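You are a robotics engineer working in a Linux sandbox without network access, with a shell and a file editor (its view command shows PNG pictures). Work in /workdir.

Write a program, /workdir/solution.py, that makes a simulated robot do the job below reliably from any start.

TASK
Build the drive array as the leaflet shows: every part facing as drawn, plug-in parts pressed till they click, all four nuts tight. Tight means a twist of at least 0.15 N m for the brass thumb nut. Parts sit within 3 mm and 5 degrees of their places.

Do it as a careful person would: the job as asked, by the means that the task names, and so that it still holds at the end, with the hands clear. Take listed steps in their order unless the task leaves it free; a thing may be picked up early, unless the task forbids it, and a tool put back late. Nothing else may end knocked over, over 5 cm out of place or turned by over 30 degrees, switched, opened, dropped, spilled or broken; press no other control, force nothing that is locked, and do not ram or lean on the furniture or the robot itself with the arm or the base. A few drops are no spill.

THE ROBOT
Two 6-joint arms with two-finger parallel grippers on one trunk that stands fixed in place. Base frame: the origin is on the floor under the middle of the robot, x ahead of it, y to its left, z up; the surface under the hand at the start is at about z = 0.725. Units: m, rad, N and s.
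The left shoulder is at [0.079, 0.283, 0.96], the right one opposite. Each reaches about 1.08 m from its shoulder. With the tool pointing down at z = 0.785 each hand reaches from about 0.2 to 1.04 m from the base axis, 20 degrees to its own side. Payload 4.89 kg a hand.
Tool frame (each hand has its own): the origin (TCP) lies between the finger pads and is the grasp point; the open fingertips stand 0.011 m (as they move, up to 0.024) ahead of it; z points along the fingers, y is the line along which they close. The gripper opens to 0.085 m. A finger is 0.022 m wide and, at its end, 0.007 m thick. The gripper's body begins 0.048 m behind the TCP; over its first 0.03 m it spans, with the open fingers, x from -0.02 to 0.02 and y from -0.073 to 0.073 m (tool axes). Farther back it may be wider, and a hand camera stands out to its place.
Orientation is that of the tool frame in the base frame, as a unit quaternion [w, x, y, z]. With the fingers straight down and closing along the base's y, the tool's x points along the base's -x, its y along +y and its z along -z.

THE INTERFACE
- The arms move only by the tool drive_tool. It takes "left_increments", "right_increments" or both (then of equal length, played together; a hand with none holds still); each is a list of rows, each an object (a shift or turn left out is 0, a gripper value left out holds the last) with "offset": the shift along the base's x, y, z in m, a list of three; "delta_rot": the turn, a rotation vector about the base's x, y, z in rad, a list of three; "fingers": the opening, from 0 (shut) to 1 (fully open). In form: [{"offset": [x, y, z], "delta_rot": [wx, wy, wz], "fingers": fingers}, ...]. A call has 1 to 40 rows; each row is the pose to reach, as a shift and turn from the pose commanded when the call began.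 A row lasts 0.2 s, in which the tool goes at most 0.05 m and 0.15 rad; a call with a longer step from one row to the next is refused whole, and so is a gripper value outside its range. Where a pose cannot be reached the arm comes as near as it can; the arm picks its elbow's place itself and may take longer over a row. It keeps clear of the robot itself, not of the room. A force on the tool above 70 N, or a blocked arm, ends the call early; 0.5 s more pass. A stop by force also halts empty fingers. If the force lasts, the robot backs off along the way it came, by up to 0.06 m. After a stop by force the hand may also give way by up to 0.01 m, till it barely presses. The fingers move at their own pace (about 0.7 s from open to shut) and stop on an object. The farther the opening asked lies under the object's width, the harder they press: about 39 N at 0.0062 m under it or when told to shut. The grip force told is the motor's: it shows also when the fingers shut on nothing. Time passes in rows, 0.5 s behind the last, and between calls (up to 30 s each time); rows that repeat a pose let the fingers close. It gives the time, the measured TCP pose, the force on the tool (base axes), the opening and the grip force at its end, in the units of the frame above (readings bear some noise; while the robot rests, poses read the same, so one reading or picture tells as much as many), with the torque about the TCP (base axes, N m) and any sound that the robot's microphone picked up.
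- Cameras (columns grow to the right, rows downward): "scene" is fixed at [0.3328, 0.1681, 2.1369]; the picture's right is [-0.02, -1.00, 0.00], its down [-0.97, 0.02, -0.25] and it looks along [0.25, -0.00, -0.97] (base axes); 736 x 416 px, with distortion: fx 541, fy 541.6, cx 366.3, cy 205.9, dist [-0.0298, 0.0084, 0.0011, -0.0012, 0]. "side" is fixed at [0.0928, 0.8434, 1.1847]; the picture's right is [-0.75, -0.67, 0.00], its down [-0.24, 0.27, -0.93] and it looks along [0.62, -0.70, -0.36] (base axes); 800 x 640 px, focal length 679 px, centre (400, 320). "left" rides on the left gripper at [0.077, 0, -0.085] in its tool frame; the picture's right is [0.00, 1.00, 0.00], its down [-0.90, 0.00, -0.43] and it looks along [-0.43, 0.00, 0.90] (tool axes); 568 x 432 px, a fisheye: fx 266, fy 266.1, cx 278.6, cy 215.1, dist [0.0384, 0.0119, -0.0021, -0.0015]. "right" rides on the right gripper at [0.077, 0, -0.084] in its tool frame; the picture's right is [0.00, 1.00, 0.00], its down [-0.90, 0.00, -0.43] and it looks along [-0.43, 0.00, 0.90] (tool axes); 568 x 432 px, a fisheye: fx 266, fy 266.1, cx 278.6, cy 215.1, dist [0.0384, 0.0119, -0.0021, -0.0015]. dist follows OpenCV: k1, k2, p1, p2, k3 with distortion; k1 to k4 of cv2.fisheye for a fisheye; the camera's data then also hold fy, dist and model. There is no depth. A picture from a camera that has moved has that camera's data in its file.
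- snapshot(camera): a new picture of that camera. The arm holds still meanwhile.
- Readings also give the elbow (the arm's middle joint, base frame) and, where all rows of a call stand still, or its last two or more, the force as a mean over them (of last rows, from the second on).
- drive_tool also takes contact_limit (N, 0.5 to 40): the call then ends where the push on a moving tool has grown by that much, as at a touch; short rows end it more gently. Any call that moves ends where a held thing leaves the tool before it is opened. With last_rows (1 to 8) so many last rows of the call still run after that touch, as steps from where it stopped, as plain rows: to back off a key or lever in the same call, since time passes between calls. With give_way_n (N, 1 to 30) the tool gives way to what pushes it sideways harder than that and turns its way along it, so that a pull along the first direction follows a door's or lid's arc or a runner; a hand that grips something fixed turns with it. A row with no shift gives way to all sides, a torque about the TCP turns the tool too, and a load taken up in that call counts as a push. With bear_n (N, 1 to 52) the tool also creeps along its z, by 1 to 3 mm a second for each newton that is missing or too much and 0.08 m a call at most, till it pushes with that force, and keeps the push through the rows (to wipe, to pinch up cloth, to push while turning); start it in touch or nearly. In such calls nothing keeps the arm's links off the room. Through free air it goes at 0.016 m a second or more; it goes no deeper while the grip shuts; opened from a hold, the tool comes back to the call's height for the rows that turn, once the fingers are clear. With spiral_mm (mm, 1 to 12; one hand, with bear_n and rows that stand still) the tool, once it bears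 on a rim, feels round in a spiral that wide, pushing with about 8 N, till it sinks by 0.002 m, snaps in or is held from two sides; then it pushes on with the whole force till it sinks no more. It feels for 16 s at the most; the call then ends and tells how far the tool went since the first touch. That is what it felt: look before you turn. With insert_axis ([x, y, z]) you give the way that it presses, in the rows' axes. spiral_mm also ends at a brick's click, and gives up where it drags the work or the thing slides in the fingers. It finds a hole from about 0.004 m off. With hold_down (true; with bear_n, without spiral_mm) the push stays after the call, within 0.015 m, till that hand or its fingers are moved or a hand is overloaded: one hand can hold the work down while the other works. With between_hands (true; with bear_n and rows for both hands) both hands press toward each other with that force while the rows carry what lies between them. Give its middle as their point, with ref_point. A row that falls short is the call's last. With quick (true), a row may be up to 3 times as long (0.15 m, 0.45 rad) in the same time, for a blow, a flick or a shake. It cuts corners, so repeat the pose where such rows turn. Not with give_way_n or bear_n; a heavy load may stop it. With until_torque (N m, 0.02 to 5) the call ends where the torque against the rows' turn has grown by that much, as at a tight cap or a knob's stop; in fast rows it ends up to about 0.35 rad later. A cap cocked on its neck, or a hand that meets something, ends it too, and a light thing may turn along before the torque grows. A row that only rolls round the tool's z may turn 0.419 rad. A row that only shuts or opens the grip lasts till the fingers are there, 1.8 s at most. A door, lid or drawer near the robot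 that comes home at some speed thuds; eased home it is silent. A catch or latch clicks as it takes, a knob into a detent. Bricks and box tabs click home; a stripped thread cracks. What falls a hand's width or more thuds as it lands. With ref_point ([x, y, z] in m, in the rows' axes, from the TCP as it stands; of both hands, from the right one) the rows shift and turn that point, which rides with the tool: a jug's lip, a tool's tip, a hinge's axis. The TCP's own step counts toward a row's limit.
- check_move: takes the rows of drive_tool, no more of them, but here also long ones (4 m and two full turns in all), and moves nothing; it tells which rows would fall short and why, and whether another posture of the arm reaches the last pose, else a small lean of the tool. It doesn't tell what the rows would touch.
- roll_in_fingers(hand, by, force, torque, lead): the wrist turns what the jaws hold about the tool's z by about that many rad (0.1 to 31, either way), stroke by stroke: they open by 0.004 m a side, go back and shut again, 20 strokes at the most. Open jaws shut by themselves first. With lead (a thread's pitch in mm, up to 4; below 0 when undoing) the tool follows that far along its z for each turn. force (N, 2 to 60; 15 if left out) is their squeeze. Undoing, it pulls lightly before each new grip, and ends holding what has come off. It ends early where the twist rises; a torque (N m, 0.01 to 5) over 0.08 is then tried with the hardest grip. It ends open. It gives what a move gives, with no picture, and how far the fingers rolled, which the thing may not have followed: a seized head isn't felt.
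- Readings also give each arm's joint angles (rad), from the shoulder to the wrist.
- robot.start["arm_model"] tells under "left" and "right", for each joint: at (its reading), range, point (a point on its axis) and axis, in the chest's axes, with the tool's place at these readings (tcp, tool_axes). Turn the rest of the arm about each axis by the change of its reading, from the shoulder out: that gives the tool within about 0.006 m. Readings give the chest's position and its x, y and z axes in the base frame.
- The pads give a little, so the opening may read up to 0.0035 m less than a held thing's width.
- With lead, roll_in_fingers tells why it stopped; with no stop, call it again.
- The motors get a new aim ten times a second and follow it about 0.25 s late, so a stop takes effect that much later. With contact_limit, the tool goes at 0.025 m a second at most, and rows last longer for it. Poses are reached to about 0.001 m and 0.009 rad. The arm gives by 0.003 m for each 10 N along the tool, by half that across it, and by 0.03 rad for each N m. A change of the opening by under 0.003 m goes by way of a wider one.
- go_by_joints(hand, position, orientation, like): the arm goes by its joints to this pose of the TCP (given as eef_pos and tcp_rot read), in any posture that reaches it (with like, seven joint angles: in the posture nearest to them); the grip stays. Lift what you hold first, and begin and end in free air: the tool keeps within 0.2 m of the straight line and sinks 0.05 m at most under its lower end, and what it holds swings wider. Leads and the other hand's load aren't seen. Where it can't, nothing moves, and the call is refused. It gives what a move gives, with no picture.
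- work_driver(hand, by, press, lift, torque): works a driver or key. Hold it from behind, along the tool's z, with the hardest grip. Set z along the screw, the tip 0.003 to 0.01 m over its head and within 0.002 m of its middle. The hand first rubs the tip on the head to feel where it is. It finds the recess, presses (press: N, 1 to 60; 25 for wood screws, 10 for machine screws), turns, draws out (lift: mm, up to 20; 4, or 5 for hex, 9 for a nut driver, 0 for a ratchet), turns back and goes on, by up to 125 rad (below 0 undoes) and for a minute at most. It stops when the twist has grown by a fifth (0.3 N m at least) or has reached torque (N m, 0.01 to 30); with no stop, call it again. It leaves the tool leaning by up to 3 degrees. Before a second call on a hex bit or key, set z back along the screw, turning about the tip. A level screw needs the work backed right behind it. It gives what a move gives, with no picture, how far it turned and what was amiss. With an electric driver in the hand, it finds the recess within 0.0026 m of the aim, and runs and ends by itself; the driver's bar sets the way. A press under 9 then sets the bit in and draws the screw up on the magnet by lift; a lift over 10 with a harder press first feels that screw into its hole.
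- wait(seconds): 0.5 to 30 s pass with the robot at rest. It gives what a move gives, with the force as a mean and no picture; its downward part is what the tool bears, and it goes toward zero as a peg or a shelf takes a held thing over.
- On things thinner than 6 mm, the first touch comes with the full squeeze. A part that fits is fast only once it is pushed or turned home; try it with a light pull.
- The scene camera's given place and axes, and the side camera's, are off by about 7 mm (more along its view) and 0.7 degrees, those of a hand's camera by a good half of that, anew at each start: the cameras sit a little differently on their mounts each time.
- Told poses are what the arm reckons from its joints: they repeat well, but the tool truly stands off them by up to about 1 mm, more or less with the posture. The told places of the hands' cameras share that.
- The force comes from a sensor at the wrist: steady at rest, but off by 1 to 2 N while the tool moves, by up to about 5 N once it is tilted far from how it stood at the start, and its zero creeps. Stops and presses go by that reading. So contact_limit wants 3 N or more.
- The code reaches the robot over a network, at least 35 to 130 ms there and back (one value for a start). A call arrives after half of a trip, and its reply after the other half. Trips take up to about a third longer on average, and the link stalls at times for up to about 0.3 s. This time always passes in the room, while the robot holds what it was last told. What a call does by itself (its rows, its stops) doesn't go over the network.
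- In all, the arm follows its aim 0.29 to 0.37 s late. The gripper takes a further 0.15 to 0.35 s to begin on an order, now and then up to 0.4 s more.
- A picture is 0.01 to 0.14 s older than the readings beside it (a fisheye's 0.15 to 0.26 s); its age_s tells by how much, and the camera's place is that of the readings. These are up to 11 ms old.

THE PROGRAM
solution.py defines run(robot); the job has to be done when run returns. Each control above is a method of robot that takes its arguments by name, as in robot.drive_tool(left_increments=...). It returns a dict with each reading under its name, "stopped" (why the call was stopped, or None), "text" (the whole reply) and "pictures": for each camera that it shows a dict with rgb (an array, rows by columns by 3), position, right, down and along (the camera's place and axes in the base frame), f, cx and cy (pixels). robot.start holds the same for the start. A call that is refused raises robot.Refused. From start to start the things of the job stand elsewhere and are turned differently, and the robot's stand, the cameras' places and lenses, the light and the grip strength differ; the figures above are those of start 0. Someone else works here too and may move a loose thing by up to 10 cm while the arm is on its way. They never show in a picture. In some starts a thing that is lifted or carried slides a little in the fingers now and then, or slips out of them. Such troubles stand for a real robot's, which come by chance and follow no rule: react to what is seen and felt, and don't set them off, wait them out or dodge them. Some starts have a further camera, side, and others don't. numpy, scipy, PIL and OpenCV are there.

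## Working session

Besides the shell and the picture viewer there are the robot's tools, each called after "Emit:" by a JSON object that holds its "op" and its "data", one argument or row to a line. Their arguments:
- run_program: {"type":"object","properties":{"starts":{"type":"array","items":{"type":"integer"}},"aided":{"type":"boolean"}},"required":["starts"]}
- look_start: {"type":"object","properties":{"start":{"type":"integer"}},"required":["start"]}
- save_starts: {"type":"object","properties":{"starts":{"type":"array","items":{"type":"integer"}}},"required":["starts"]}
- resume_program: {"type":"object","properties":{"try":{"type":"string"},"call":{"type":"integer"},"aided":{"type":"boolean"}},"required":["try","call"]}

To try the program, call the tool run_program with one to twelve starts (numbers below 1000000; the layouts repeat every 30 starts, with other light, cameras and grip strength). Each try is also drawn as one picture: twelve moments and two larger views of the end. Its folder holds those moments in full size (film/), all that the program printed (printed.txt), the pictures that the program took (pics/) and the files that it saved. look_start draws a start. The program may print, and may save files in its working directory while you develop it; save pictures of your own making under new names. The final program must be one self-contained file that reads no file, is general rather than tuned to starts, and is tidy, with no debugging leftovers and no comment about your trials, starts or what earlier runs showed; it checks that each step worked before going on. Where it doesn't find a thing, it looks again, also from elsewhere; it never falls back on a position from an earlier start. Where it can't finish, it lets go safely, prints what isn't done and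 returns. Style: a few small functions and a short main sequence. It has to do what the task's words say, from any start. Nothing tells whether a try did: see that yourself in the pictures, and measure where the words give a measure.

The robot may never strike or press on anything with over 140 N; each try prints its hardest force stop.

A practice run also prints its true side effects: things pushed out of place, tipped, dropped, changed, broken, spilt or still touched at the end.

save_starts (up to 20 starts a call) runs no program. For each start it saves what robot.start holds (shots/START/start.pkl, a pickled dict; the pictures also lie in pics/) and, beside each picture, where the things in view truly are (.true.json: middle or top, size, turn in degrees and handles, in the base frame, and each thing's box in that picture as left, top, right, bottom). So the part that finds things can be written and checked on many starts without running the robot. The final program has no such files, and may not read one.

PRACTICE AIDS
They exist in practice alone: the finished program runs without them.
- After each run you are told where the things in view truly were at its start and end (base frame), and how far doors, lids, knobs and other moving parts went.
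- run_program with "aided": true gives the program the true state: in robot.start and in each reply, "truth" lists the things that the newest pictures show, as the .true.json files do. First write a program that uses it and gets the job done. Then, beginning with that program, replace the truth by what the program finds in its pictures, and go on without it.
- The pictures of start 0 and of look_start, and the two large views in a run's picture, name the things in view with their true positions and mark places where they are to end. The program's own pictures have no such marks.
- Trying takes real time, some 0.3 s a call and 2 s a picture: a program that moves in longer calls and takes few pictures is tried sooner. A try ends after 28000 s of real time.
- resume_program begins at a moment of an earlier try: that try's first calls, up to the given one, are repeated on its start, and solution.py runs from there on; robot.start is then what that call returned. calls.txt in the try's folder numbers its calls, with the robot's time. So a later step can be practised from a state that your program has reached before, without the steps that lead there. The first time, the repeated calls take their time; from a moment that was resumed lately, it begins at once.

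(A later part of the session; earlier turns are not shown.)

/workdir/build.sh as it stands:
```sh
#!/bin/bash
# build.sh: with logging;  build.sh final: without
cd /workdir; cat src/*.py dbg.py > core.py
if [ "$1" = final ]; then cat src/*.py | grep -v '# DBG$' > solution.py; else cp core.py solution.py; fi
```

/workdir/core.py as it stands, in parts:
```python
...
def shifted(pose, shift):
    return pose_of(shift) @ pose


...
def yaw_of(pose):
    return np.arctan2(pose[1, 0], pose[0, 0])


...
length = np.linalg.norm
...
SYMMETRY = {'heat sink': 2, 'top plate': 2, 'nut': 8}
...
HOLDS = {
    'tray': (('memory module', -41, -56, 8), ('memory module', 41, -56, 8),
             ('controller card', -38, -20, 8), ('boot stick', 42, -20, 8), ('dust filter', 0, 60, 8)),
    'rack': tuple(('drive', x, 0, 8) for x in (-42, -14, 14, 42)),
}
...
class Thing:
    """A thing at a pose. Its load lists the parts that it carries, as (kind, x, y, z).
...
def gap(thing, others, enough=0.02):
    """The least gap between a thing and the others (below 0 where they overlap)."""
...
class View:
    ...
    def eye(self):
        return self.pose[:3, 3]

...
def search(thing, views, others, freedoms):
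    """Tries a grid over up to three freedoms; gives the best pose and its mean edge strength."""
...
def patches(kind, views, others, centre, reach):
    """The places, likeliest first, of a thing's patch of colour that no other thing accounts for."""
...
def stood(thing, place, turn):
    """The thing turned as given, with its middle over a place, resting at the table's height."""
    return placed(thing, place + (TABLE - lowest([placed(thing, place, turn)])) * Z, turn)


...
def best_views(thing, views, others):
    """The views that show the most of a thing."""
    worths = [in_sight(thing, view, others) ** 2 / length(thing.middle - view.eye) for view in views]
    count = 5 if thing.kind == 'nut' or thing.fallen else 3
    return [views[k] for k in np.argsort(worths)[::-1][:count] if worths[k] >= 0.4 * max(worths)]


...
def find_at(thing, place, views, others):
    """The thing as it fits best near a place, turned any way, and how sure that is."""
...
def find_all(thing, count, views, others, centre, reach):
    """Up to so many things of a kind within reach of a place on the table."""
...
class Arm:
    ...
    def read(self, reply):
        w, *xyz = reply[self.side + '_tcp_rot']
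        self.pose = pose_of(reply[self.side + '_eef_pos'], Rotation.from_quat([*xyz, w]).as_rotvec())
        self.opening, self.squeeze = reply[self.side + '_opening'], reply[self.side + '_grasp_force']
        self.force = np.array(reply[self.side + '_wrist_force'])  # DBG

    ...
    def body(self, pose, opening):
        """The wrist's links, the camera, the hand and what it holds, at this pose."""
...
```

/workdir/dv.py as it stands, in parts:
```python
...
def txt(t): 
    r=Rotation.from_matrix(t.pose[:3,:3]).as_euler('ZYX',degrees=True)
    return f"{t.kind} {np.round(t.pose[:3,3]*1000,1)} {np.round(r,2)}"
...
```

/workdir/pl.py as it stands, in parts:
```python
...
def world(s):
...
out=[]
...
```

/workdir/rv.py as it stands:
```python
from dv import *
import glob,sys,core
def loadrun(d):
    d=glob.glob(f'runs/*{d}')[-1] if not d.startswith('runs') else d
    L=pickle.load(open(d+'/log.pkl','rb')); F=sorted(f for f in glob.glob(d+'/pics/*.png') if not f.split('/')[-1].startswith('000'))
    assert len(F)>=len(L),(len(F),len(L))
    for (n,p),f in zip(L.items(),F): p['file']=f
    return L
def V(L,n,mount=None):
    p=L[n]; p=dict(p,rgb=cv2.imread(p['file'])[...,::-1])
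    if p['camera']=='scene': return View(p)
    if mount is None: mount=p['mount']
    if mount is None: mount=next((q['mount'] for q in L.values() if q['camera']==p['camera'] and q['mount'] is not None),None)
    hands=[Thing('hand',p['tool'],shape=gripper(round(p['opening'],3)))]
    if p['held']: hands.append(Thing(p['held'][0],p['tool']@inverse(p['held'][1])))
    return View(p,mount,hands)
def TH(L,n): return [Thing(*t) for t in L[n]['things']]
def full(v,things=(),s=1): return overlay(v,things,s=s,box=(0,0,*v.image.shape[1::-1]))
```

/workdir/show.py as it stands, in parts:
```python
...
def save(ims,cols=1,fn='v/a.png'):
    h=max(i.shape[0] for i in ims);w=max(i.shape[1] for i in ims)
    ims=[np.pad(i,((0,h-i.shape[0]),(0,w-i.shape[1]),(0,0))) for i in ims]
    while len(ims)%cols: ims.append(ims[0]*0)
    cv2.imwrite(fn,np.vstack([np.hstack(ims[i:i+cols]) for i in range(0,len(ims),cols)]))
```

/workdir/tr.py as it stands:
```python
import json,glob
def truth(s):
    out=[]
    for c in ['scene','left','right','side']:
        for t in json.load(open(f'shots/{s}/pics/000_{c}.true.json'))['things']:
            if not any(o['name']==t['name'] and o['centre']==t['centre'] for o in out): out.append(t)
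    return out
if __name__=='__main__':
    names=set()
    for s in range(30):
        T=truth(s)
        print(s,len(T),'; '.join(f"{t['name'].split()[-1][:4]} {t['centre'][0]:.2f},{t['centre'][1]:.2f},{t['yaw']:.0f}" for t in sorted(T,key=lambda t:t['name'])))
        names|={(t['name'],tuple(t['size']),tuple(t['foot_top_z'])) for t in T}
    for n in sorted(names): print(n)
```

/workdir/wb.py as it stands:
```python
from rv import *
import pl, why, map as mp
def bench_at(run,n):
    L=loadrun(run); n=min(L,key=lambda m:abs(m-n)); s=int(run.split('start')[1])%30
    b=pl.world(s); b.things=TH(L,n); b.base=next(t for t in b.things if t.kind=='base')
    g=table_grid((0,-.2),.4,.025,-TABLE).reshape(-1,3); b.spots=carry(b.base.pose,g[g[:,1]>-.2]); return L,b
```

```bash
cd /workdir; awk -F'[# ]' '$2>=70 && $2<=125' runs/014_start167/notes.txt | cut -c1-220
```

```text
#72 locate base [794.6 158.9 725. ][-90.1  0.  0. ] 70,52 0.48 by [-0.1 -0.4 0. ][0.3 0. 0. ]
#72    in hand [2. 0. 1.1][-0. -1.6 -0. ] 0.64 true [ 0.8  0.1 -0.5] 0 tilt 0
#73   over rel [ 0.2 0.3 18.3][-0.3 0.1 -0. ] F [ 1.2  0.6 -0.3] open 18.1 grip 43.8 
#74   touch rel [-0.8 -0.3 5.5][ 0.2 0.1 -0.1] F [ 1.1  0.4 -1.2] open 18.1 grip 43.5 CONTACT8
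#75 !! drive_tool the left tool went since the first touch: [0.0, 0.0003, -0.0007] | heard: snap | stopped in row 3 (left hand): it sank and bears again, or is held from two sides; the commanded pose is now the measured 
#75   spiral rel [-1. -0.3 0.4][ 0.2 -0.1 0. ] F [0.8 0.2 0. ] open 18.1 grip 43.7 the left tool went since the first touch: [0.0, 0.0003, -0.0007] | heard: snap | stopped in row 3 (left hand): it sank and bears again, o
#78    seated [-0.6 -0.4 -1.8][ 0.4 -0.6 0.1] 1.0 0.8 true [-0.3 -0.6 -0.1] 0 tilt 0
#78 ===== ('memory module', 64, -5.2, 25.5) left tilt 0 width 0.004 0.022 0.022 0.03
#81 locate tray [ 840.4 -100.  725. ][-90.  0.  0.] 79,83 0.72 by [-0.7 0.3 0. ][0. 0. 0.]
#83 locate tray [ 840.1 -101.1 725. ][-90.  0.  0.] 70,81 0.59 by [ 1.1 -0.3 0. ][0. 0. 0.]
#84 Trouble: the left arm was stopped: stopped in row 9 (left hand): the force on the tool changed by as much as was asked; the commanded pose now lies on the row's line, as far along as the tool got
#85 ===== ('memory module', 64, -5.2, 25.5) left tilt 0 width 0.004 0.022 0.022 0.03
#87 locate tray [ 840.2 -100.2 725. ][-90.  0.  0.] 77,83 0.71 by [-0.9 0.1 0. ][-0.1 0.  0. ]
#89 locate tray [ 840. -100.6 725. ][-90.  0.  0.] 74,81 0.69 by [ 0.3 -0.2 0. ][0.1 0. 0. ]
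#90 Trouble: the left arm was stopped: stopped in row 9 (left hand): the force on the tool changed by as much as was asked; the commanded pose now lies on the row's line, as far along as the tool got
#91 ===== ('memory module', 64, -5.2, 25.5) left tilt 0 width 0.004 0.022 0.022 0.03
#93 locate tray [ 840.1 -100.1 725. ][-90.1  0.  0. ] 76,83 0.69 by [-0.5 0.1 0. ][-0.1 0.  0. ]
#95 locate tray [ 840.1 -100.9 725. ][-90.  0.  0.] 73,81 0.61 by [0.8 0. 0. ][0. 0. 0.]
#96 Trouble: the left arm was stopped: stopped in row 9 (left hand): the force on the tool changed by as much as was asked; the commanded pose now lies on the row's line, as far along as the tool got
#97 ===== ('memory module', 64, -5.2, 25.5) left tilt 0 width 0.004 0.022 0.022 0.03
#99 locate tray [ 840.2 -100.  725. ][-90.  0.  0.] 77,83 0.7 by [-0.9 0.1 0. ][0.1 0. 0. ]
#101 locate tray [ 840.3 -100.7 725. ][-90.1  0.  0. ] 72,81 0.67 by [0.7 0. 0. ][-0.1 0.  0. ]
#102 Trouble: the left arm was stopped: stopped in row 8 (left hand): the force on the tool changed by as much as was asked; the commanded pose now lies on the row's line, as far along as the tool got
#103 ===== ('memory module', 64, -5.2, 25.5) left tilt 0 width 0.004 0.022 0.022 0.03
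#105 locate tray [ 840.2 -100.1 725. ][-90.  0.  0.] 80,83 0.73 by [-0.6 -0.  0. ][0.1 0. 0. ]
#107 locate tray [ 840.2 -101.  725. ][-90.  0.  0.] 72,81 0.64 by [ 0.9 -0.1 0. ][0. 0. 0.]
#108 Trouble: the left arm was stopped: stopped in row 8 (left hand): the force on the tool changed by as much as was asked; the commanded pose now lies on the row's line, as far along as the tool got
#109 ===== ('memory module', 64, -5.2, 25.5) left tilt 0 width 0.004 0.022 0.022 0.03
#111 locate tray [ 840.2 -100.1 725. ][-90.1  0.  0. ] 78,83 0.71 by [-0.9 -0.  0. ][-0.2 0.  0. ]
#113 locate tray [ 840.1 -101.  725. ][-90.1  0.  0. ] 71,81 0.64 by [ 0.9 -0.1 0. ][0. 0. 0.]
#114 Trouble: the left arm was stopped: stopped in row 8 (left hand): the force on the tool changed by as much as was asked; the commanded pose now lies on the row's line, as far along as the tool got
#115 ===== ('memory module', 64, -5.2, 25.5) left tilt 0 width 0.004 0.022 0.022 0.03
#117 locate tray [ 840.2 -100.1 725. ][-90.  0.  0.] 78,83 0.71 by [-0.9 0.1 0. ][0.1 0. 0. ]
#119 locate tray [ 840.2 -100.6 725. ][-89.9  0.  0. ] 75,81 0.67 by [ 0.6 -0.1 0. ][0.1 0. 0. ]
#120 Trouble: the left arm was stopped: stopped in row 9 (left hand): the force on the tool changed by as much as was asked; the commanded pose now lies on the row's line, as far along as the tool got
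```

```bash
cd /workdir; export OMP_NUM_THREADS=1 OPENBLAS_NUM_THREADS=1; cat dv.py show.py | head -80; grep -n "found" runs/014_start167/notes.txt | head -20; cat > t7.py <<'E'
from wb import *
import show
L,b=bench_at('014_start167',83)
v=V(L,83); T=TH(L,83)
tool=L[83]['tool']; print(txt(tool))
for up in (0,-.02,-.03,-.04):
    p=shifted(tool,up*Z)
    for pc in b.arms[0].body(p,.022)[:4]:
        print(up,pc.kind,[(t.kind,round(gap(pc,[t],.05)*1000,1)) for t in T if gap(pc,[t],.05)<.03])
a=full(v,T,1.6); b_=full(V(L,81),T,1.6)
cv2.imwrite('v/a.png',np.hstack([a,b_]))
E
python t7.py
```

```text
from core import *
import pickle, show
def overlay(view,things,others=(),s=3,pad=25,box=None):
    im=cv2.resize(show.gam((view.image[...,::-1]*215).clip(0,255),.65),None,fx=s,fy=s,interpolation=cv2.INTER_CUBIC); P=[]
    for t in things:
        e=Edges(view,t,[o for o in [*things,*others] if o is not t])
        if not len(e.local): continue
        px=view.project(carry(t.pose,e.local)); off,st=e.nearest(t.pose,3); P.append(px)
        for p,o,q in zip(px,off,st): cv2.circle(im,tuple(np.rint((p+.5)*s-.5).astype(int)),1 if s>2 else 0,(0,255,255) if abs(o)<1.2 and q>.35 else (0,0,255),-1)
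    if box is None:
        P=np.vstack(P) if P else np.array([[0,0],[568,432]]); box=(*np.maximum(P.min(0)-pad,0),*(P.max(0)+pad))
    x0,y0,x1,y1=[int(v*s) for v in box]; im=im[y0:y1,x0:x1]
    return np.ascontiguousarray(im[::-1,::-1] if view.fisheye else im)
def handview(p,opening=0.085,mount=np.eye(4)):
    v=View(p,mount); c=np.eye(4); c[:3,:3]=np.array([[0,1,0],[-.9026,0,-.4305],[-.4305,0,.9026]]).T; c[:3,3]=[.0765,0,-.084]
    v.hands=[Thing('hand',v.pose@inverse(c),shape=gripper(opening))]; return v
def P(x,y,yaw,z=TABLE): return pose_of((x,y,z),(0,0,np.radians(yaw)))
def txt(t): 
    r=Rotation.from_matrix(t.pose[:3,:3]).as_euler('ZYX',degrees=True)
    return f"{t.kind} {np.round(t.pose[:3,3]*1000,1)} {np.round(r,2)}"
def runview(p):
    v=View(p,p['mount'],[Thing('hand',p['tool'],shape=gripper(round(p['opening'],3)))]); return v
def runthings(p): return [Thing(*t) for t in p['things']]
def raw(view,thing,s=3,pad=15,g=.65):
    c=carry(thing.pose,thing.model.middle+np.array(list(itertools.product((-.5,.5),repeat=3)))*thing.model.size); px=view.project(c)
    x0,y0=np.maximum(px.min(0)-pad,0).astype(int); x1,y1=(px.max(0)+pad).astype(int)
    im=show.gam((view.image[y0:y1,x0:x1,::-1]*215).clip(0,255),g)
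    return np.ascontiguousarray(cv2.resize(im,None,fx=s,fy=s,interpolation=cv2.INTER_CUBIC)[::-1,::-1])
import numpy as np,cv2
def gam(im,g=.6): return (255*(im/255.)**g).astype(np.uint8)
def crop(p,x0,y0,x1,y1,s,g=.6):
    return cv2.resize(gam(p['rgb'][::-1,::-1,::-1][y0:y1,x0:x1],g),None,fx=s,fy=s,interpolation=cv2.INTER_CUBIC)
def save(ims,cols=1,fn='v/a.png'):
    h=max(i.shape[0] for i in ims);w=max(i.shape[1] for i in ims)
    ims=[np.pad(i,((0,h-i.shape[0]),(0,w-i.shape[1]),(0,0))) for i in ims]
    while len(ims)%cols: ims.append(ims[0]*0)
    cv2.imwrite(fn,np.vstack([np.hstack(ims[i:i+cols]) for i in range(0,len(ims),cols)]))
6:#47 found tray [ 840.1 -100.7 725. ][-90.  0.  0.] 70,83 
7:#47 found heat sink [881.3 320.1 725. ][166.8  0.  0. ] 91,81 true [ 0.5 -0.8  0. ] 0 tilt 0
8:#47 found battery [ 727.1 -208.6 725. ][123.  0.  0.] 90,77 true [ 1.4 -0.8 -0.1] -0 tilt 0
9:#47 found fan [637.4 156.9 725. ][142.6 -0.  0. ] 94,92 true [ 0.4  0.3 -0. ] -1 tilt 0
10:#47 found fan [ 945.3 -134.8 725. ][-61.2  0.  -0. ] 96,84 true [ 0.  -0.3 -0. ] -2 tilt 0
11:#47 found nut [634.6 501.3 725.1][-0. 0. 0.] 90,75 true [ 0.4  0.7 -0.1] 37 tilt 0
12:#47 found nut [629.8 428.7 725.1][30. 0. 0.] 92,75 true [ 0.3  0.2 -0.1] 35 tilt 0
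13:#47 found nut [715.8 319.5 725.1][5.8 0. 0. ] 89,64 true [-7.430e+01  1.177e+02 -1.000e-01] 59 tilt 0
14:#47 found nut [676.1 227.5 725.1][20.6 0.  0. ] 75,60 true [ 2.780e+01  2.048e+02 -1.000e-01] 44 tilt 0Traceback (most recent call last):
  File "/workdir/t7.py", line 5, in <module>
    tool=L[83]['tool']; print(txt(tool))
                              ~~~^^^^^^
  File "/workdir/dv.py", line 19, in txt
    r=Rotation.from_matrix(t.pose[:3,:3]).as_euler('ZYX',degrees=True)
                           ^^^^^^
AttributeError: 'numpy.ndarray' object has no attribute 'pose'
```

```bash
cd /workdir; export OMP_NUM_THREADS=1 OPENBLAS_NUM_THREADS=1; head -6 runs/014_start167/notes.txt; for d in runs/01[124]*; do echo -n "$d "; grep -m30 found $d/notes.txt | awk -F'[# ]' 'NR==1{n=$2} $2==n{printf "%s ",$4}'; echo; done; cat > t7.py <<'E'
from wb import *
import show
L=loadrun('014_start167')
print([(n,p['camera']) for n,p in L.items() if n<50])
T=TH(L,50) if 50 in L else TH(L,min(n for n in L if n>47))
ns=[n for n in L if n<48][-6:]
show.save([full(V(L,n),T,1) for n in ns],3)
E
python t7.py
```

```text
#5 first look at base base [812. 148. 725.][-90.1  0.  0. ] 70,71 0.586761946535241
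#18 calibrated base [815.7 149. 725. ][-90.2  0.  0. ]  [ 1.4 3.6 -1.2][ 0.1 -0. -0.1]
#21 first look at base base [814.5 150.7 725. ][-90.6  0.  0. ] 43,68 0.35822746063513367
#34 calibrated base [815.1 149.3 725. ][-89.9  0.  0. ]  [-1.7 3.  6.5][0.2 0.1 0.2]
#47 leaflet [ -8.5 197. 127.5][ 0.  0. 58.2]
#47 found tray [ 840.1 -100.7 725. ][-90.  0.  0.] 70,83 
runs/011_start120 tray rack top heat battery fan fan nut nut nut nut 
runs/011_start121 tray rack top heat battery fan fan nut nut nut nut 
runs/011_start122 tray rack top heat battery fan fan nut nut nut nut 
runs/011_start123 tray rack top heat battery fan fan nut nut nut nut 
runs/011_start124 tray rack top heat battery fan fan nut nut nut nut 
runs/011_start125 tray rack top heat battery fan fan nut nut nut nut 
runs/011_start126 tray rack top heat battery fan fan nut nut nut nut 
runs/011_start132 tray rack top heat battery fan fan nut nut nut nut 
runs/011_start134 tray rack top heat battery fan fan nut nut nut nut 
runs/011_start136 tray top heat battery fan fan nut nut nut nut 
runs/011_start139 tray rack top heat battery fan fan nut nut nut nut 
runs/011_start148 tray rack top heat battery fan fan nut nut nut nut 
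runs/012_start134 tray rack top heat battery fan fan nut nut nut nut 
runs/012_start151 tray rack top heat battery fan fan nut nut nut nut 
runs/012_start152 tray rack top heat battery fan fan nut nut nut nut 
runs/014_start157 tray rack top heat battery fan fan nut nut nut nut 
runs/014_start158 tray rack top heat battery fan fan nut nut nut nut 
runs/014_start159 tray rack top heat battery fan fan nut nut nut nut 
runs/014_start160 tray rack top heat battery fan fan nut nut nut nut 
runs/014_start161 tray rack top heat battery fan fan nut nut nut nut 
runs/014_start163 tray rack top heat battery fan fan nut nut nut nut 
runs/014_start165 tray rack top heat battery fan fan nut nut nut nut 
runs/014_start167 tray heat battery fan fan nut nut nut nut 
runs/014_start168 tray rack top heat battery fan fan nut nut nut nut 
runs/014_start170 tray rack top heat battery fan fan nut nut nut nut 
runs/014_start172 tray rack top heat battery fan fan nut nut nut nut 
runs/014_start174 tray rack top heat battery fan fan nut nut nut nut 
[(3, 'scene'), (5, 'right'), (7, 'right'), (9, 'right'), (12, 'right'), (14, 'right'), (16, 'right'), (18, 'right'), (21, 'left'), (23, 'left'), (26, 'left'), (28, 'left'), (30, 'left'), (32, 'left'), (34, 'left'), (36, 'left'), (38, 'left'), (40, 'left'), (42, 'left'), (44, 'left'), (47, 'left')]
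```

View /workdir/v/a.png

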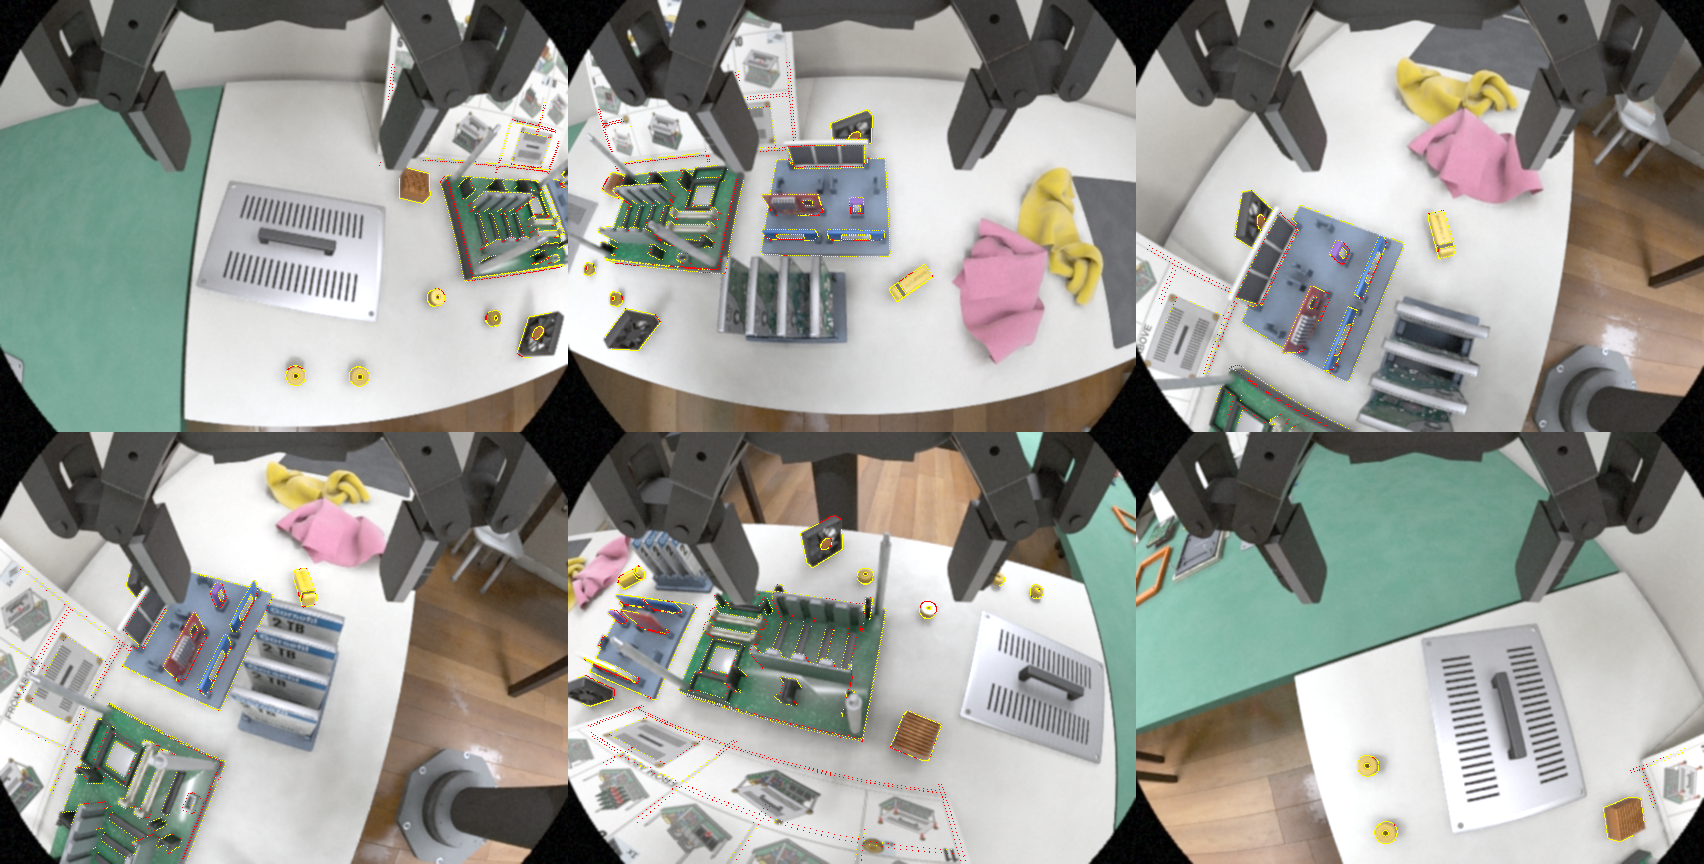

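```bash
cd /workdir; export OMP_NUM_THREADS=1 OPENBLAS_NUM_THREADS=1; cat sv2.py; cat > t7.py <<'E'
from wb import *
import show
L=loadrun('014_start167')
T=TH(L,min(n for n in L if n>47))
ns=[n for n in L if 18<n<48]
views=[V(L,n) for n in ns]
base=T[0]
print([t.kind for t in T])
for kind,oth in (('rack',T[:4]),('top plate',T[:4])):
    th=Thing(kind,np.eye(4),HOLDS.get(kind,()))
    ps=patches(kind,views,oth,base.middle,.6); print(kind,np.round(ps[:9]*1000))
    for p in ps[:9]:
        shown=best_views(stood(th,p,np.eye(4)),views,oth)
        one,sure=find_at(th,p,shown,oth); print(txt(one),round(sure,2),getattr(one,'parts',''),[ns[views.index(v)] for v in shown])
for t in L[36]['truth']+L[38]['truth']:
    if 'plate' in t['name'] or 'drive' in t['name']: print(t['name'],t['centre'],t['yaw'])
E
python t7.py
```

```text
from dv import *
import time,sys,os
from tr import truth
NAMES={'backup battery':'battery','copper heat sink':'heat sink','cooling fan':'fan','array drive':'drive','brass thumb nut':'nut'}
def pr(t): return ','.join(f'{100*x:.0f}' for x in getattr(t,'parts',()))
def data(s):
    D=pickle.load(open(f'runs/009_start{s}/pics.pkl','rb')); D.pop('mounts'); ps=list(D.values())
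    fn=f'/tmp/cal{s}.pkl'; scene=View(ps[0])
    if not os.path.exists(fn):
        base=find_all(Thing('base',np.eye(4)),1,[scene],[],(.7,0),.9)[0]; print('scene',pr(base),txt(base)); leaf=inverse(base.pose)@find_leaflet(base,[scene]).pose
        for k in range(1,len(ps)-8,5):
            vs=[runview(dict(p,mount=None)) for p in ps[k:k+5]]
            base,sure=find_at(base,base.middle,vs[:1],[]); print(' first',pr(base),txt(base))
            m,base=calibrate(vs,base,[]); print('  cal',txt(base))
        pickle.dump((m,base.pose,leaf),open(fn,'wb'))
    m,b,leaf=pickle.load(open(fn,'rb'))
    if not os.path.exists(fn+'2'):
        m,b=calibrate([runview(dict(p,mount=m)) for p in ps[-13:-4]],Thing('base',b),[]); pickle.dump((m,b.pose,leaf),open(fn+'2','wb'))
    m,b,leaf=pickle.load(open(fn+'2','rb'))
    V=[runview(dict(p,mount=m)) for p in ps[-13:]]
    if not os.path.exists(fn+'3'):
        l=find_leaflet(Thing('base',b),[V[6],V[7]]); print((inverse(b)@l.pose)[:3,3].round(3),leaf[:3,3].round(3)); pickle.dump(l.pose,open(fn+'3','wb'))
    return scene,V,[Thing('base',b),Thing('leaflet',pickle.load(open(fn+'3','rb'))),Thing('wall',b)]
if __name__=='__main__':
  ims=[]
  for s in map(int,sys.argv[1:]):
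    scene,V,T=data(s); t=time.time(); tr=truth(s%30); out=[]
    for kind,n in (('tray',1),('rack',1),('top plate',1),('heat sink',1),('battery',1),('fan',2),('nut',4)):
        q=Thing(kind,np.eye(4),HOLDS.get(kind,())); F=find_all(q,n,V[:9],T,T[0].middle,.6); T+=F
        o=kind[-4:]
        for th in F:
            c=[(length((np.array(x['centre'])-th.middle)[:2])*1000,x['yaw']) for x in tr if NAMES.get(x['name'],x['name'])==th.kind]
            o+=' '+pr(th)
            if kind in('tray','rack'): o+=f'@{np.degrees(yaw_of(th.pose)):.0f}'
            elif c and kind!='nut': e,y=min(c); o+=f'/{e:.0f}mm{(np.degrees(yaw_of(th.pose))-y+90)%360-90:.0f}d'+(f'T{np.degrees(np.arccos(th.pose[2,2])):.0f}' if kind=='fan' else '')
        if len(F)<n: o+=' MISSING'
        r=[x for x in q.spare if hasattr(x,'parts')]
        if r: o+=f' [{len(q.spare)}:{pr(max(r,key=lambda x:np.prod(x.parts)))}]'
        out.append(o)
    print(s,f'{time.time()-t:.0f}s',' | '.join(out),flush=True)
    pickle.dump([(t.kind,t.pose,t.load) for t in T],open(f'/tmp/T{s}.pkl','wb'))
['base', 'leaflet', 'wall', 'tray', 'heat sink', 'battery', 'fan', 'fan', 'nut', 'nut', 'nut', 'nut']
rack [[ 715. -101.  755.]
 [ 832.  166.  755.]
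 [ 798.  483.  755.]
 [1048.  649.  755.]
 [ 915. -117.  755.]]
rack [715.7 -66.5 725. ] [-104.99    0.      0.  ] 0.11 (np.float64(0.1667585953300239), np.float64(0.46175960639509855)) [40, 42, 38]
rack [0. 0. 0.] [0. 0. 0.] 0.0  [23, 28, 26]
rack [834.5 480.4 725. ] [-101.49    0.      0.  ] 0.11 (np.float64(0.1764615147308345), np.float64(0.37359697501748845)) [47, 36, 44]
rack [1029.4  656.2  725. ] [-179.3    0.     0. ] 0.08 (np.float64(0.12026143790849673), np.float64(0.40161622557907317)) [36]
rack [0. 0. 0.] [0. 0. 0.] 0.0  [40, 38, 32]
top plate [[ 815.  529.  728.]
 [ 695.  -71.  728.]
 [ 975. -151.  728.]
 [1095.  -91.  728.]
 [ 675.  169.  728.]
 [1095.  389.  728.]
 [1115.  589.  728.]
 [ 915.  229.  728.]]
top plate [789.6 494.4 725. ] [168.63   0.     0.  ] 0.12 (np.float64(0.19465844889573702), np.float64(0.3527740624590573)) [47, 36, 44]
top plate [738.6 -68.4 725. ] [0.59 0.   0.  ] 0.09 (np.float64(0.12377138696760102), np.float64(0.5185484781951484)) [42, 38, 30]
top plate [0. 0. 0.] [0. 0. 0.] 0.0  [40, 38, 32]
top plate [0. 0. 0.] [0. 0. 0.] 0.0  [38, 40, 32]
top plate [0. 0. 0.] [0. 0. 0.] 0.0  [23, 28, 34]
top plate [0. 0. 0.] [0. 0. 0.] 0.0  [36, 47]
top plate [0. 0. 0.] [0. 0. 0.] 0.0  [36, 47]
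top plate [0. 0. 0.] [0. 0. 0.] 0.0  [44, 26, 23]
top plate [0.794, 0.499, 0.739] 79.0
array drive [0.695, -0.026, 0.783] -87.0
array drive [0.696, -0.054, 0.783] -87.0
array drive [0.698, -0.082, 0.783] -87.0
array drive [0.699, -0.11, 0.783] -87.0
top plate [0.794, 0.499, 0.739] 79.0
array drive [0.695, -0.026, 0.783] -87.0
array drive [0.696, -0.054, 0.783] -87.0
array drive [0.698, -0.082, 0.783] -87.0
array drive [0.699, -0.11, 0.783] -87.0
```

```bash
cd /workdir; export OMP_NUM_THREADS=1 OPENBLAS_NUM_THREADS=1; cat > sv3.py <<'E'
from wb import *
import time,sys,os
def pr(t): return ','.join(f'{100*x:.0f}' for x in getattr(t,'parts',()))
def survey_of(d):
    L=loadrun(d); txt_=open(d+'/notes.txt').read()
    import re
    n=int(re.search(r'#(\d+) leaflet',txt_)[1]); ns=[k for k in L if k<=n][-13:]
    T=TH(L,min(k for k in L if k>n))[:3]
    m=L[ns[-1]]['mount']
    return L,[V(L,k,m) for k in ns],T
KINDS=(('tray',1),('rack',1),('top plate',1),('heat sink',1),('battery',1),('fan',2),('nut',4))
def check(d,kinds=KINDS):
    L,Vs,T=survey_of(d); W=pl.world(int(d.split('start')[1])%30).things; t=time.time(); out=[]
    for kind,n in kinds:
        q=Thing(kind,np.eye(4),HOLDS.get(kind,())); F=find_all(q,n,Vs,T,T[0].middle,.6); T+=F; o=kind[-4:]
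        for th in F:
            o+=' '+pr(th); c=[(length((w.middle-th.middle)[:2])*1000,np.degrees(yaw_of(w.pose)-yaw_of(th.pose))) for w in W if w.kind==kind]
            if c and kind!='nut':
                e,y=min(c); m=360/SYMMETRY.get(kind,1); y=(y+m/2)%m-m/2
                if e>5 or abs(y)>4: o+=f'/**{e:.0f}mm{y:.0f}d'
        if len(F)<n: o+=' **MISSING'
        r=[x for x in q.spare if hasattr(x,'parts')]
        if r: o+=f' [{len(q.spare)}:{pr(max(r,key=lambda x:np.prod(x.parts)))}]'
        out.append(o)
    print(d[5:].replace('_start',':'),f'{time.time()-t:.0f}s',' | '.join(out),flush=True)
if __name__=='__main__':
    k=int(sys.argv[1])
    for a in sys.argv[2:]:
        for d in sorted(glob.glob(f'runs/*{a}')): check(d,KINDS[:k])
E
./build.sh; ls runs | grep -c 01; ls runs/010_start101 | head; (python sv3.py 3 '011_*' '012_*' > /tmp/a.txt 2>&1 & python sv3.py 3 '013_*' '014_*' > /tmp/b.txt 2>&1; wait); cat /tmp/a.txt /tmp/b.txt
```

```text
43
calls.txt
film
film.png
log.pkl
pics
printed.txt
solution.py
Still running in the background as job /tmp/bash_jobs.1000/4dcd34dab2bb (pid 7619).
```

```bash
cd /workdir; cat /tmp/a.txt /tmp/b.txt; grep -n "drive\|Trouble" runs/014_start163/notes.txt | awk -F'[#]' '{split($2,a," "); if (a[1]>=225) print}' | cut -c1-200 | head -50
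```

```text
011:120 39s tray 67,84 | rack 59,67 | late 83,29 [5:12,45]
011:121 15s tray 73,81 | rack 59,65 | late 90,51
011:122 17s tray 64,81 | rack 58,65 | late 87,46
011:123 9s tray 61,79 | rack 57,62 | late 81,39
011:124 9s tray 72,82 | rack 65,63 | late 87,52
011:125 14s tray 63,79 | rack 62,64 | late 92,65
011:126 16s tray 55,77 | rack 58,61 | late 78,35
011:132 17s tray 66,72 | rack 61,65 | late 85,47
011:134 13s tray 68,83 | rack 58,66 | late 89,45
011:136 77s tray 63,78 | rack **MISSING [6:22,39] | late 91,47
011:139 9s tray 64,78 | rack 60,67 | late 90,39
011:148 8s tray 69,79 | rack 63,67 | late 87,46
012:134 12s tray 70,83 | rack 56,66 | late 87,49
012:151 12s tray 71,83 | rack 58,66 | late 88,47
012:152 19s tray 69,80 | rack 58,65 | late 85,46
013:0 12s tray 66,83 | rack 57,69 | late 88,28
013:22 62s tray 67,79 | rack 62,59 | late 67,35 [7:11,50]
013:24 17s tray 65,85 | rack 56,62 | late 89,38
013:31 37s tray 69,78 | rack 57,64 | late 89,42
013:33 65s tray 68,80 | rack 55,63 | late 69,41 [7:7,24]
013:34 17s tray 63,82 | rack 62,64 | late 66,50
013:36 14s tray 70,79 | rack 59,62 | late 84,41
013:37 11s tray 67,81 | rack 57,69 | late 90,41
013:38 15s tray 56,82 | rack 57,68 | late 88,37
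013:42 8s tray 66,72 | rack 61,62 | late 86,39
013:58 9s tray 71,80 | rack 65,65 | late 90,42
013:9 12s tray 64,78 | rack 61,61 | late 90,30
014:157 18s tray 70,81 | rack 56,69 | late 91,39
014:158 9s tray 65,84 | rack 57,68 | late 87,35
014:159 26s tray 63,79 | rack 61,61 | late 93,40
014:160 10s tray 72,82 | rack 55,62 | late 88,60
014:161 10s tray 71,83 | rack 60,64 | late 92,46
014:163 18s tray 75,83 | rack 55,65 | late 88,45
014:165 12s tray 59,82 | rack 56,69 | late 87,56
014:167 114s tray 70,83 | rack **MISSING [5:17,46] | late **MISSING [8:19,35]
014:168 63s tray 70,81 | rack 55,67 | late 57,49/**4mm-6d [6:8,33]
014:170 12s tray 71,83 | rack 60,68 | late 86,55
140:#249 ===== ('drive', -82, -12, 28) right tilt 0.2 width 0.0095 0.0165 0.027499999999999997 0.53
146:#259 !! drive_tool stopped in row 15 (right hand): the held thing left the tool; the commanded pose is now the measured one
147:#259 Trouble: the drive slipped out of the fingers
148:#267 guess drive [767.6 188.1 842.4][-85.4  0.  0. ] 22,14 0.0821383931960631
149:#267 found drive [762.1 233.9 775.8][-175.  53.8 -78.6] 44,77 true [ 2.1  4.6 -2.3] 2 tilt 82
150:#267 ===== ('drive', -82, -12, 28) right tilt 0.2 width 0.0095 0.0165 0.027499999999999997 0.53
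175:#299 Trouble: the drive does not go in
178:#303 !! drive_tool the right tool went since the first touch: [0.0001, 0.0025, -0.0204] | stopped in row 3 (right hand): it sank and bears again, or is held from two sides; the commanded pose is n
180:#306 ===== ('drive', -82, -12, 28) right tilt 0.2 width 0.0095 0.0165 0.027499999999999997 0.53
182:#308 Trouble: the drive needs another grip
183:#309 ===== ('drive', -82, -12, 28) right tilt 0.2 width 0.0095 0.0165 0.027499999999999997 0.53
208:#340 Trouble: the drive does not go in
212:#347 ===== ('drive', -82, -12, 28) right tilt 0.2 width 0.0095 0.0165 0.027499999999999997 0.53
213:#349 locate drive [ 699.3 -140.3 733. ][-84.9  0.  0. ] 74,60 0.57 by [-1.7 0.4 0. ][-2.1 0.  0. ]
214:#349 Trouble: the drive needs another grip
216:#363 locate drive [762.3 236.8 777.2][-176.  54.  -81.2] 40,77 0.3 by [-1.4 -1. -2.7][ 0.1 0.6 -1.8]
217:#369 locate drive [688.1 -85. 733. ][-84.8  0.  0. ] 51,54 0.48 by [-4.7 -4.2 0. ][-1.6 0.  0. ]
218:#376 locate drive [ 698.9 -140.6 733. ][-85.  0.  0.] 58,43 0.35 by [ 0.3 -0.5 0. ][-0.2 0.  0. ]
219:#376 ===== ('drive', -82, -12, 28) right tilt 0.2 width 0.0095 0.0165 0.027499999999999997 0.53
244:#408 Trouble: the drive does not go in
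247:#412 !! drive_tool the right tool went since the first touch: [-0.0007, 0.002, -0.0203] | stopped in row 3 (right hand): it sank and bears again, or is held from two sides; the commanded pose is n
249:#415 ===== ('drive', -82, -12, 28) right tilt 0.2 width 0.0095 0.0165 0.027499999999999997 0.53
250:#417 locate drive [694.5 -82.3 733. ][-85.5  0.  0. ] 72,72 0.61 by [-2.1 6.6 0. ][-0.7 0.  0. ]
251:#419 locate drive [695.7 -81.1 733. ][-83.4  0.  0. ] 68,68 0.54 by [-1.1 1.3 0. ][2.1 0. 0. ]
274:#446 Trouble: the drive does not go in
```

```bash
cd /workdir; cat /tmp/b.txt | tail -2; awk -F'[# ]' '$2>=240 && $2<=345' runs/014_start168/notes.txt | cut -c1-210 | grep -v "!! drive_tool the" | head -60
```

```text
014:172 24s tray 57,79 | rack 60,61 | late 88,37
014:174 18s tray 69,83 | rack 51,61 | late 89,45
#242 locate rack [645.9 -66.9 725. ][-78.2  0.  0. ] 60,66 0.49 by [0.4 1.3 0. ][-0.4 0.  0. ]
#244 locate rack [646. -67. 725.][-78.3  0.  0. ] 58,64 0.45 by [0. 0. 0.][-0.1 0.  0. ]
#246   shut [637.8 -25.8 835.2][-168.5  -0.  180. ] F [-0.2 -0.3  0.4] open 9.7 grip 20.4 
#248 !! drive_tool stopped in row 3 (left hand): the held thing left the tool; the commanded pose is now the measured one
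#248 Trouble: the drive slipped out of the fingers
#257 guess drive [635.6 -25.7 734.7][-78.1  0.  -0. ] 61,45 0.40444852593209596
#257 found drive [635.6 -25.7 734.7][-78.1  0.  -0. ] 61,45 true [ 0.6  1.3 -1.7] 0 tilt 0
#257 ===== ('drive', -82, -12, 28) left tilt 0 width 0.0095 0.0165 0.027499999999999997 0.32
#260 locate rack [645.7 -67. 725. ][-78.5  0.  0. ] 57,63 0.45 by [-0. -0.2 0. ][-0.2 0.  0. ]
#262 locate rack [646.2 -66.8 725. ][-78.5  0.  0. ] 58,62 0.46 by [-0.  0.4 0. ][-0.1 0.  0. ]
#264   shut [643.8 -52.7 835.9][-1.681e+02 1.000e-01 -1.799e+02] F [ 0.1 -0.2  0.2] open 9.7 grip 20.7 
#267 locate base [793.7 158.6 725. ][-90.1  0.  0. ] 68,61 0.53 by [-0.5 -0.9 0. ][0. 0. 0.]
#267    in hand [ 0.  1.2 -5. ][ 0.  0. -0.1] 0.74 true [ 0.6  0.1 -6.9] 0 tilt 0
#269 locate base [793.8 158.7 725. ][-90.1  0.  0. ] 68,61 0.53 by [-0.  0.2 0. ][0. 0. 0.]
#269    in hand [ 0.  2.6 -3.2][ 0.  0. -0.5] 0.57 true [-0.3 -0.6 -7.1] 0 tilt 0
#270   over rel [ 0.7 0.2 49.3][-0.2 0.  0. ] F [ 0.  -0.3 -0.7] open 9.7 grip 21.2 
#271   touch rel [-0.2 1.1 6.8][ 0.3 0.1 -0.1] F [ 2.3 -1.  -2.5] open 9.7 grip 20.9 heard: snap | CONTACT17
#274    seated [-0.9 0.9 -1.1][0.8 0. 0.2] 0.71 0.64 true [-0.3  1.   0. ] 0 tilt 0
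#274 ===== ('drive', -54, -12, 28) left tilt 0 width 0.0095 0.027499999999999997 0.0165 0.32
#282 locate drive [637. -24.9 731.4][-77.9  0.  -0. ] 54,42 0.46 by [-0.5 1.5 -3.2][ 0.2 -0. -0. ]
#284 locate drive [631.1 -26.3 726.9][-78.  -0.  -4.4] 54,42 0.4 by [ 0.1 -6. -4.6][-0.1 -0. -4.4]
#286   shut [638.8 -24.9 829.3][-167.9  -4.3 -179.9] F [-0.1 -0.3 -0.2] open 9.7 grip 20.9 
#289 locate base [793.6 158.6 725. ][-90.1  0.  0. ] 66,56 0.49 by [ 0.1 -0.2 0. ][0. 0. 0.]
#289    in hand [-0.  8.1 -6.7][0. 0. 4.7] 0.81 true [0.2 1.8 6.1] -0 tilt 5
#291 locate base [793.8 158.8 725. ][-90.1  0.  0. ] 65,56 0.49 by [-0.2 0.1 0. ][-0. 0. 0.]
#291    in hand [-0.  8. -6.8][0. 0. 3.7] 0.7 true [0.7 1.6 6.6] 0 tilt 4
#292   over rel [ 0.7 -0.3 49.2][ 0.2 -0.5 -0.1] F [ 0.  -0.2 -1. ] open 9.7 grip 21.0 
#293   touch rel [ 0.1 -0. 28.6][ 0.2 -0.  0.2] F [-0.6 -0.5  0.3] open 9.7 grip 20.6 CONTACT10
#294   spiral rel [ 2.6 -7.4 18. ][ 1. -0.  1.8] F [-0.8 -0.5  0.4] open 9.7 grip 21.1 the left tool went since the first touch: [-0.0101, -0.0025, -0.0104] | stopped in row 3 (left hand): it sank and bears aga
#299   poke rel [0.  0.  3.9] [0.9 0.1 2. ] 
#300 Trouble: the drive does not go home
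#309 guess drive [781.3 213. 758.3][-89.8 -0.  0. ] 50,44 0.329455587079872
#309 guess drive [784.1 213. 754.4][-89.7 -0.  0. ] 52,45 0.3494844272930509
#309 guess drive [783.5 186. 752.5][-91.8  0.  -0. ] 17,14 0.06389807301633578
#309 guess drive [783.3 163.9 753.7][-82.5  0.  0. ] 17,16 0.06827338967619867
#309 found drive [647.6 302.6 838.6][ 2. 73.6 4.2] 53,67 true [ 71.7 -57.4  72.3] 88 tilt 0
#309 ===== ('drive', -54, -12, 28) left tilt 0 width 0.0095 0.0165 0.0165 0.62
#312 locate rack [645.9 -66.6 725. ][-78.2  0.  0. ] 65,60 0.5 by [-0.3 -0.2 0. ][0.3 0. 0. ]
#314 locate rack [645.8 -66.6 725. ][-78.2  0.  0. ] 60,60 0.42 by [ 0. -0.1 0. ][0. 0. 0.]
#316   shut [648.6 -80.9 835.9][-168.2  0.3 179.7] F [-0.1 -0.3 -0.4] open 9.7 grip 19.8 
#319 locate base [793.6 158.4 725. ][-90.2  0.  0. ] 63,54 0.46 by [ 0.4 -0.1 0. ][-0.1 0.  0. ]
#319    in hand [ 0. -1. -0.2][ 0.  0. -0.5] 0.8 true [0.5 0.1 0.3] -0 tilt 0
#321   over rel [ -0.5  0.3 124.9][ 0.2 0. -0.1] F [ 0.4 -0.2 -1.6] open 9.7 grip 20.8 
#322   touch rel [ -0.2  0.5 120. ][ 0.2 0. -0.1] F [-0.5  0.4 -0.4] open 9.7 grip 21.3 CONTACT4
#323   spiral rel [-1.000e-01 7.000e-01 1.156e+02][-0.1 -0.2 0.2] F [ 3.1 -0.3  8.3] open 9.7 grip 20.5 the left tool went since the first touch: [-0.0003, 0.0003, -0.0042]
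#326 locate base [793.8 159.1 725. ][-90.1  0.  0. ] 59,54 0.43 by [-0.7 0.2 0. ][0. 0. 0.]
#326    in hand [ 0. -3.1 -2.9][ 0.  0. -5.3] 0.43 true [ 0.  -3.8  1.8] 0 tilt 7
#328   over rel [ 0.8 -0.5 120.6][ 0. -0. -0.4] F [-0.1 -0.2 -1.3] open 9.7 grip 20.7 
#329   touch rel [ 0.5 -0.8 115.7][ 0.  0. -0.3] F [ 0.8 -0.3  0.4] open 9.7 grip 20.7 CONTACT4
#330   spiral rel [ 0.7 -0.6 112.8][ 0.4 -0.1 0.3] F [ 3.1 -0.8  7.2] open 9.7 grip 20.2 the left tool went since the first touch: [-0.0009, 0.0002, -0.0026]
#333 locate base [793.8 158.9 725. ][-90.2  0.  0. ] 62,54 0.45 by [0.2 0. 0. ][-0. 0. 0.]
#333    in hand [ -0. -14.2 -9.4][ 0.  0. -11.1] 0.48 true [-0.4 -6.6  2.5] -0 tilt 13
#335   over rel [1.00e-01 1.00e-01 1.18e+02][-0.2 0.1 -0. ] F [ 0.1  0.2 -1.2] open 9.7 grip 21.1 
#336   touch rel [ 0.2  0.5 113.2][-0.2 0.1 0.1] F [ 0.1 -0.3  0.1] open 9.7 grip 20.8 CONTACT4
#337   spiral rel [ -1.4  1.4 109.9][-0.2 -0.2 0.1] F [ 1.4 -0.5  5.6] open 9.7 grip 21.1 the left tool went since the first touch: [0.0009, 0.0021, -0.003]
#338 Trouble: the drive does not go in
#340   over rel [-0.5 -0.4 40.3][-0.1 0.4 -0.1] F [ 0.  -0.1 -0.7] open 9.7 grip 20.8 
#341   touch rel [ 0.  0.2 10.5][-0.1 0.1 0.1] F [ 0.2 -0.5 -0.2] open 9.7 grip 20.5 CONTACT13
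#342   spiral rel [1.5 1.5 1.6][-1.8 0.1 -0. ] F [0.8 1.8 7.6] open 9.7 grip 21.1 the left tool went since the first touch: [0.0012, -0.0012, -0.0087]
#345 ===== ('drive', -54, -12, 28) left tilt 0 width 0.0095 0.0165 0.0165 0.62
```

```bash
cd /workdir; grep -c "" runs/014_start168/calls.txt; sed -n 250,262p runs/014_start168/calls.txt | cut -c1-250; grep -H "left the tool" runs/0{08,09,10,11,12,13,14}*/notes.txt runs/0{08,09,10}*/printed.txt 2>/dev/null | cut -c1-110
```

```text
505
250 616.6 s drive_tool
251 618.1 s drive_tool
252 618.2 s snapshot
253 621.7 s drive_tool
254 621.8 s snapshot
255 627.0 s drive_tool
256 630.7 s drive_tool
257 630.8 s snapshot
258 636.9 s drive_tool
259 638.2 s drive_tool
260 638.3 s snapshot
261 640.6 s drive_tool
262 640.8 s snapshot
runs/011_start134/notes.txt:#130 !! drive_tool stopped in row 1 (left hand): the held thing left the tool; the
runs/011_start134/notes.txt:#130 Trouble: the left arm was stopped: stopped in row 1 (left hand): the held thi
runs/011_start134/notes.txt:#130   LOST? [785.2 -59. 802. ][ 90.   0.3 -179.8] F [ 1.  -1.3 -0.3] open 0.0 gri
runs/011_start134/notes.txt:#371 !! drive_tool stopped in row 2 (left hand): the held thing left the tool; the
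runs/011_start134/notes.txt:#371 Trouble: the left arm was stopped: stopped in row 2 (left hand): the held thi
runs/011_start134/notes.txt:#371   LOST? [825.6 396.3 790.1][179.5 -0.3 179.8] F [ 1.5  0.  -0.3] open 0.0 gri
runs/011_start134/notes.txt:#388 !! drive_tool stopped in row 8 (left hand): the held thing left the tool; the
runs/011_start134/notes.txt:#388 Trouble: the left arm was stopped: stopped in row 8 (left hand): the held thi
runs/011_start134/notes.txt:#388   LOST? [ 633.9 -204.2 929.5][5.750e+01 1.000e-01 1.799e+02] F [ 1.1 -1.4  0.
runs/012_start134/notes.txt:#142 !! drive_tool stopped in row 3 (left hand): the held thing left the tool; the
runs/012_start134/notes.txt:#142 Trouble: the left arm was stopped: stopped in row 3 (left hand): the held thi
runs/012_start151/notes.txt:#421 !! drive_tool stopped in row 7 (right hand): the held thing left the tool; th
runs/014_start158/notes.txt:#399 !! drive_tool heard: thud | stopped in row 21 (left hand): the held thing lef
runs/014_start161/notes.txt:#237 !! drive_tool heard: thud | stopped in row 11 (right hand): the held thing le
runs/014_start163/notes.txt:#259 !! drive_tool stopped in row 15 (right hand): the held thing left the tool; t
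runs/014_start168/notes.txt:#248 !! drive_tool stopped in row 3 (left hand): the held thing left the tool; the
runs/014_start174/notes.txt:#119 !! drive_tool heard: thud | stopped in row 11 (left hand): the held thing lef
```

```bash
cd /workdir; export OMP_NUM_THREADS=1 OPENBLAS_NUM_THREADS=1; awk -F'[# ]' '$2>=205 && $2<=235' runs/014_start174/notes.txt | cut -c1-210 | head -20; cat > t7.py <<'E'
from wb import *
import show
ims=[]
for run,n0,kind in (('014_start174',215,'fan'),('014_start163',259,'drive')):
    L=loadrun(run); ns=[n for n in L if n>n0][:3]; T=TH(L,[n for n in L if n>ns[-1]][0])
    print(ns,[(t['name'],t['centre'],t['yaw'],t['tilt']) for t in L[ns[0]]['truth'] if kind in t['name']])
    for n in ns:
        im=raw(V(L,n),T[0],2,10); s=560/max(im.shape[:2]); ims.append(cv2.resize(im,None,fx=s,fy=s))
show.save(ims,3)
E
python t7.py
```

```text
#209 locate fan [732.3 37.5 725. ][-98.3  0.  0. ] 96,89 0.88 by [-0.1 -0.1 -0. ][-1.2 -0.  0. ]
#211 locate fan [732.3 37.5 725. ][-98.3  0.  0. ] 97,91 0.9 by [-0. -0. 0.][ 0. 0. -0.]
#213   shut [732.7 37.3 793.7][-9.840e+01 1.000e-01 -1.799e+02] F [ 0.5 -0.2  0.5] open 15.2 grip 22.2 
#215 !! drive_tool heard: thud
#215 Trouble: the fan slipped out of the fingers
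#223 guess fan [861.3 316.5 899.4][-91.  0.  0.] 53,10 0.0
#223 found fan [833.6 280.6 785.7][-90.2  0.  90. ] 47,54 true [-36.5   2.4 -52.2] 41 tilt 63
#223 ===== ('fan', -65, 50, 24) left tilt 0.6 width 0.015 0.033 0.026 0.83
#231 locate fan [984.7 -72.8 725. ][159.8  0.  -0. ] 86,96 0.91 by [1.8 0.2 0. ][-1.3 0.  0. ]
#233 locate fan [984.8 -72.7 725. ][160.  0. -0.] 89,96 0.92 by [-0.1 -0.1 0. ][ 0.2 -0. -0. ]
#235   shut [971.9 -68.1 789. ][ 159.9  34.1 -179.8] F [ 0.2 -0.7  1. ] open 15.2 grip 22.3 
[219, 221, 223] [('cooling fan', [0.984, -0.073, 0.755], 160.0, 0), ('cooling fan', [0.856, 0.317, 0.788], -49.0, 63)]
[263, 265, 267] [('array drive', [0.761, 0.186, 0.777], -173.0, 82), ('array drive', [0.692, -0.089, 0.783], -83.0, 0), ('array drive', [0.696, -0.117, 0.783], -83.0, 0), ('array drive', [0.699, -0.145, 0.783], -83.0, 0)]
```

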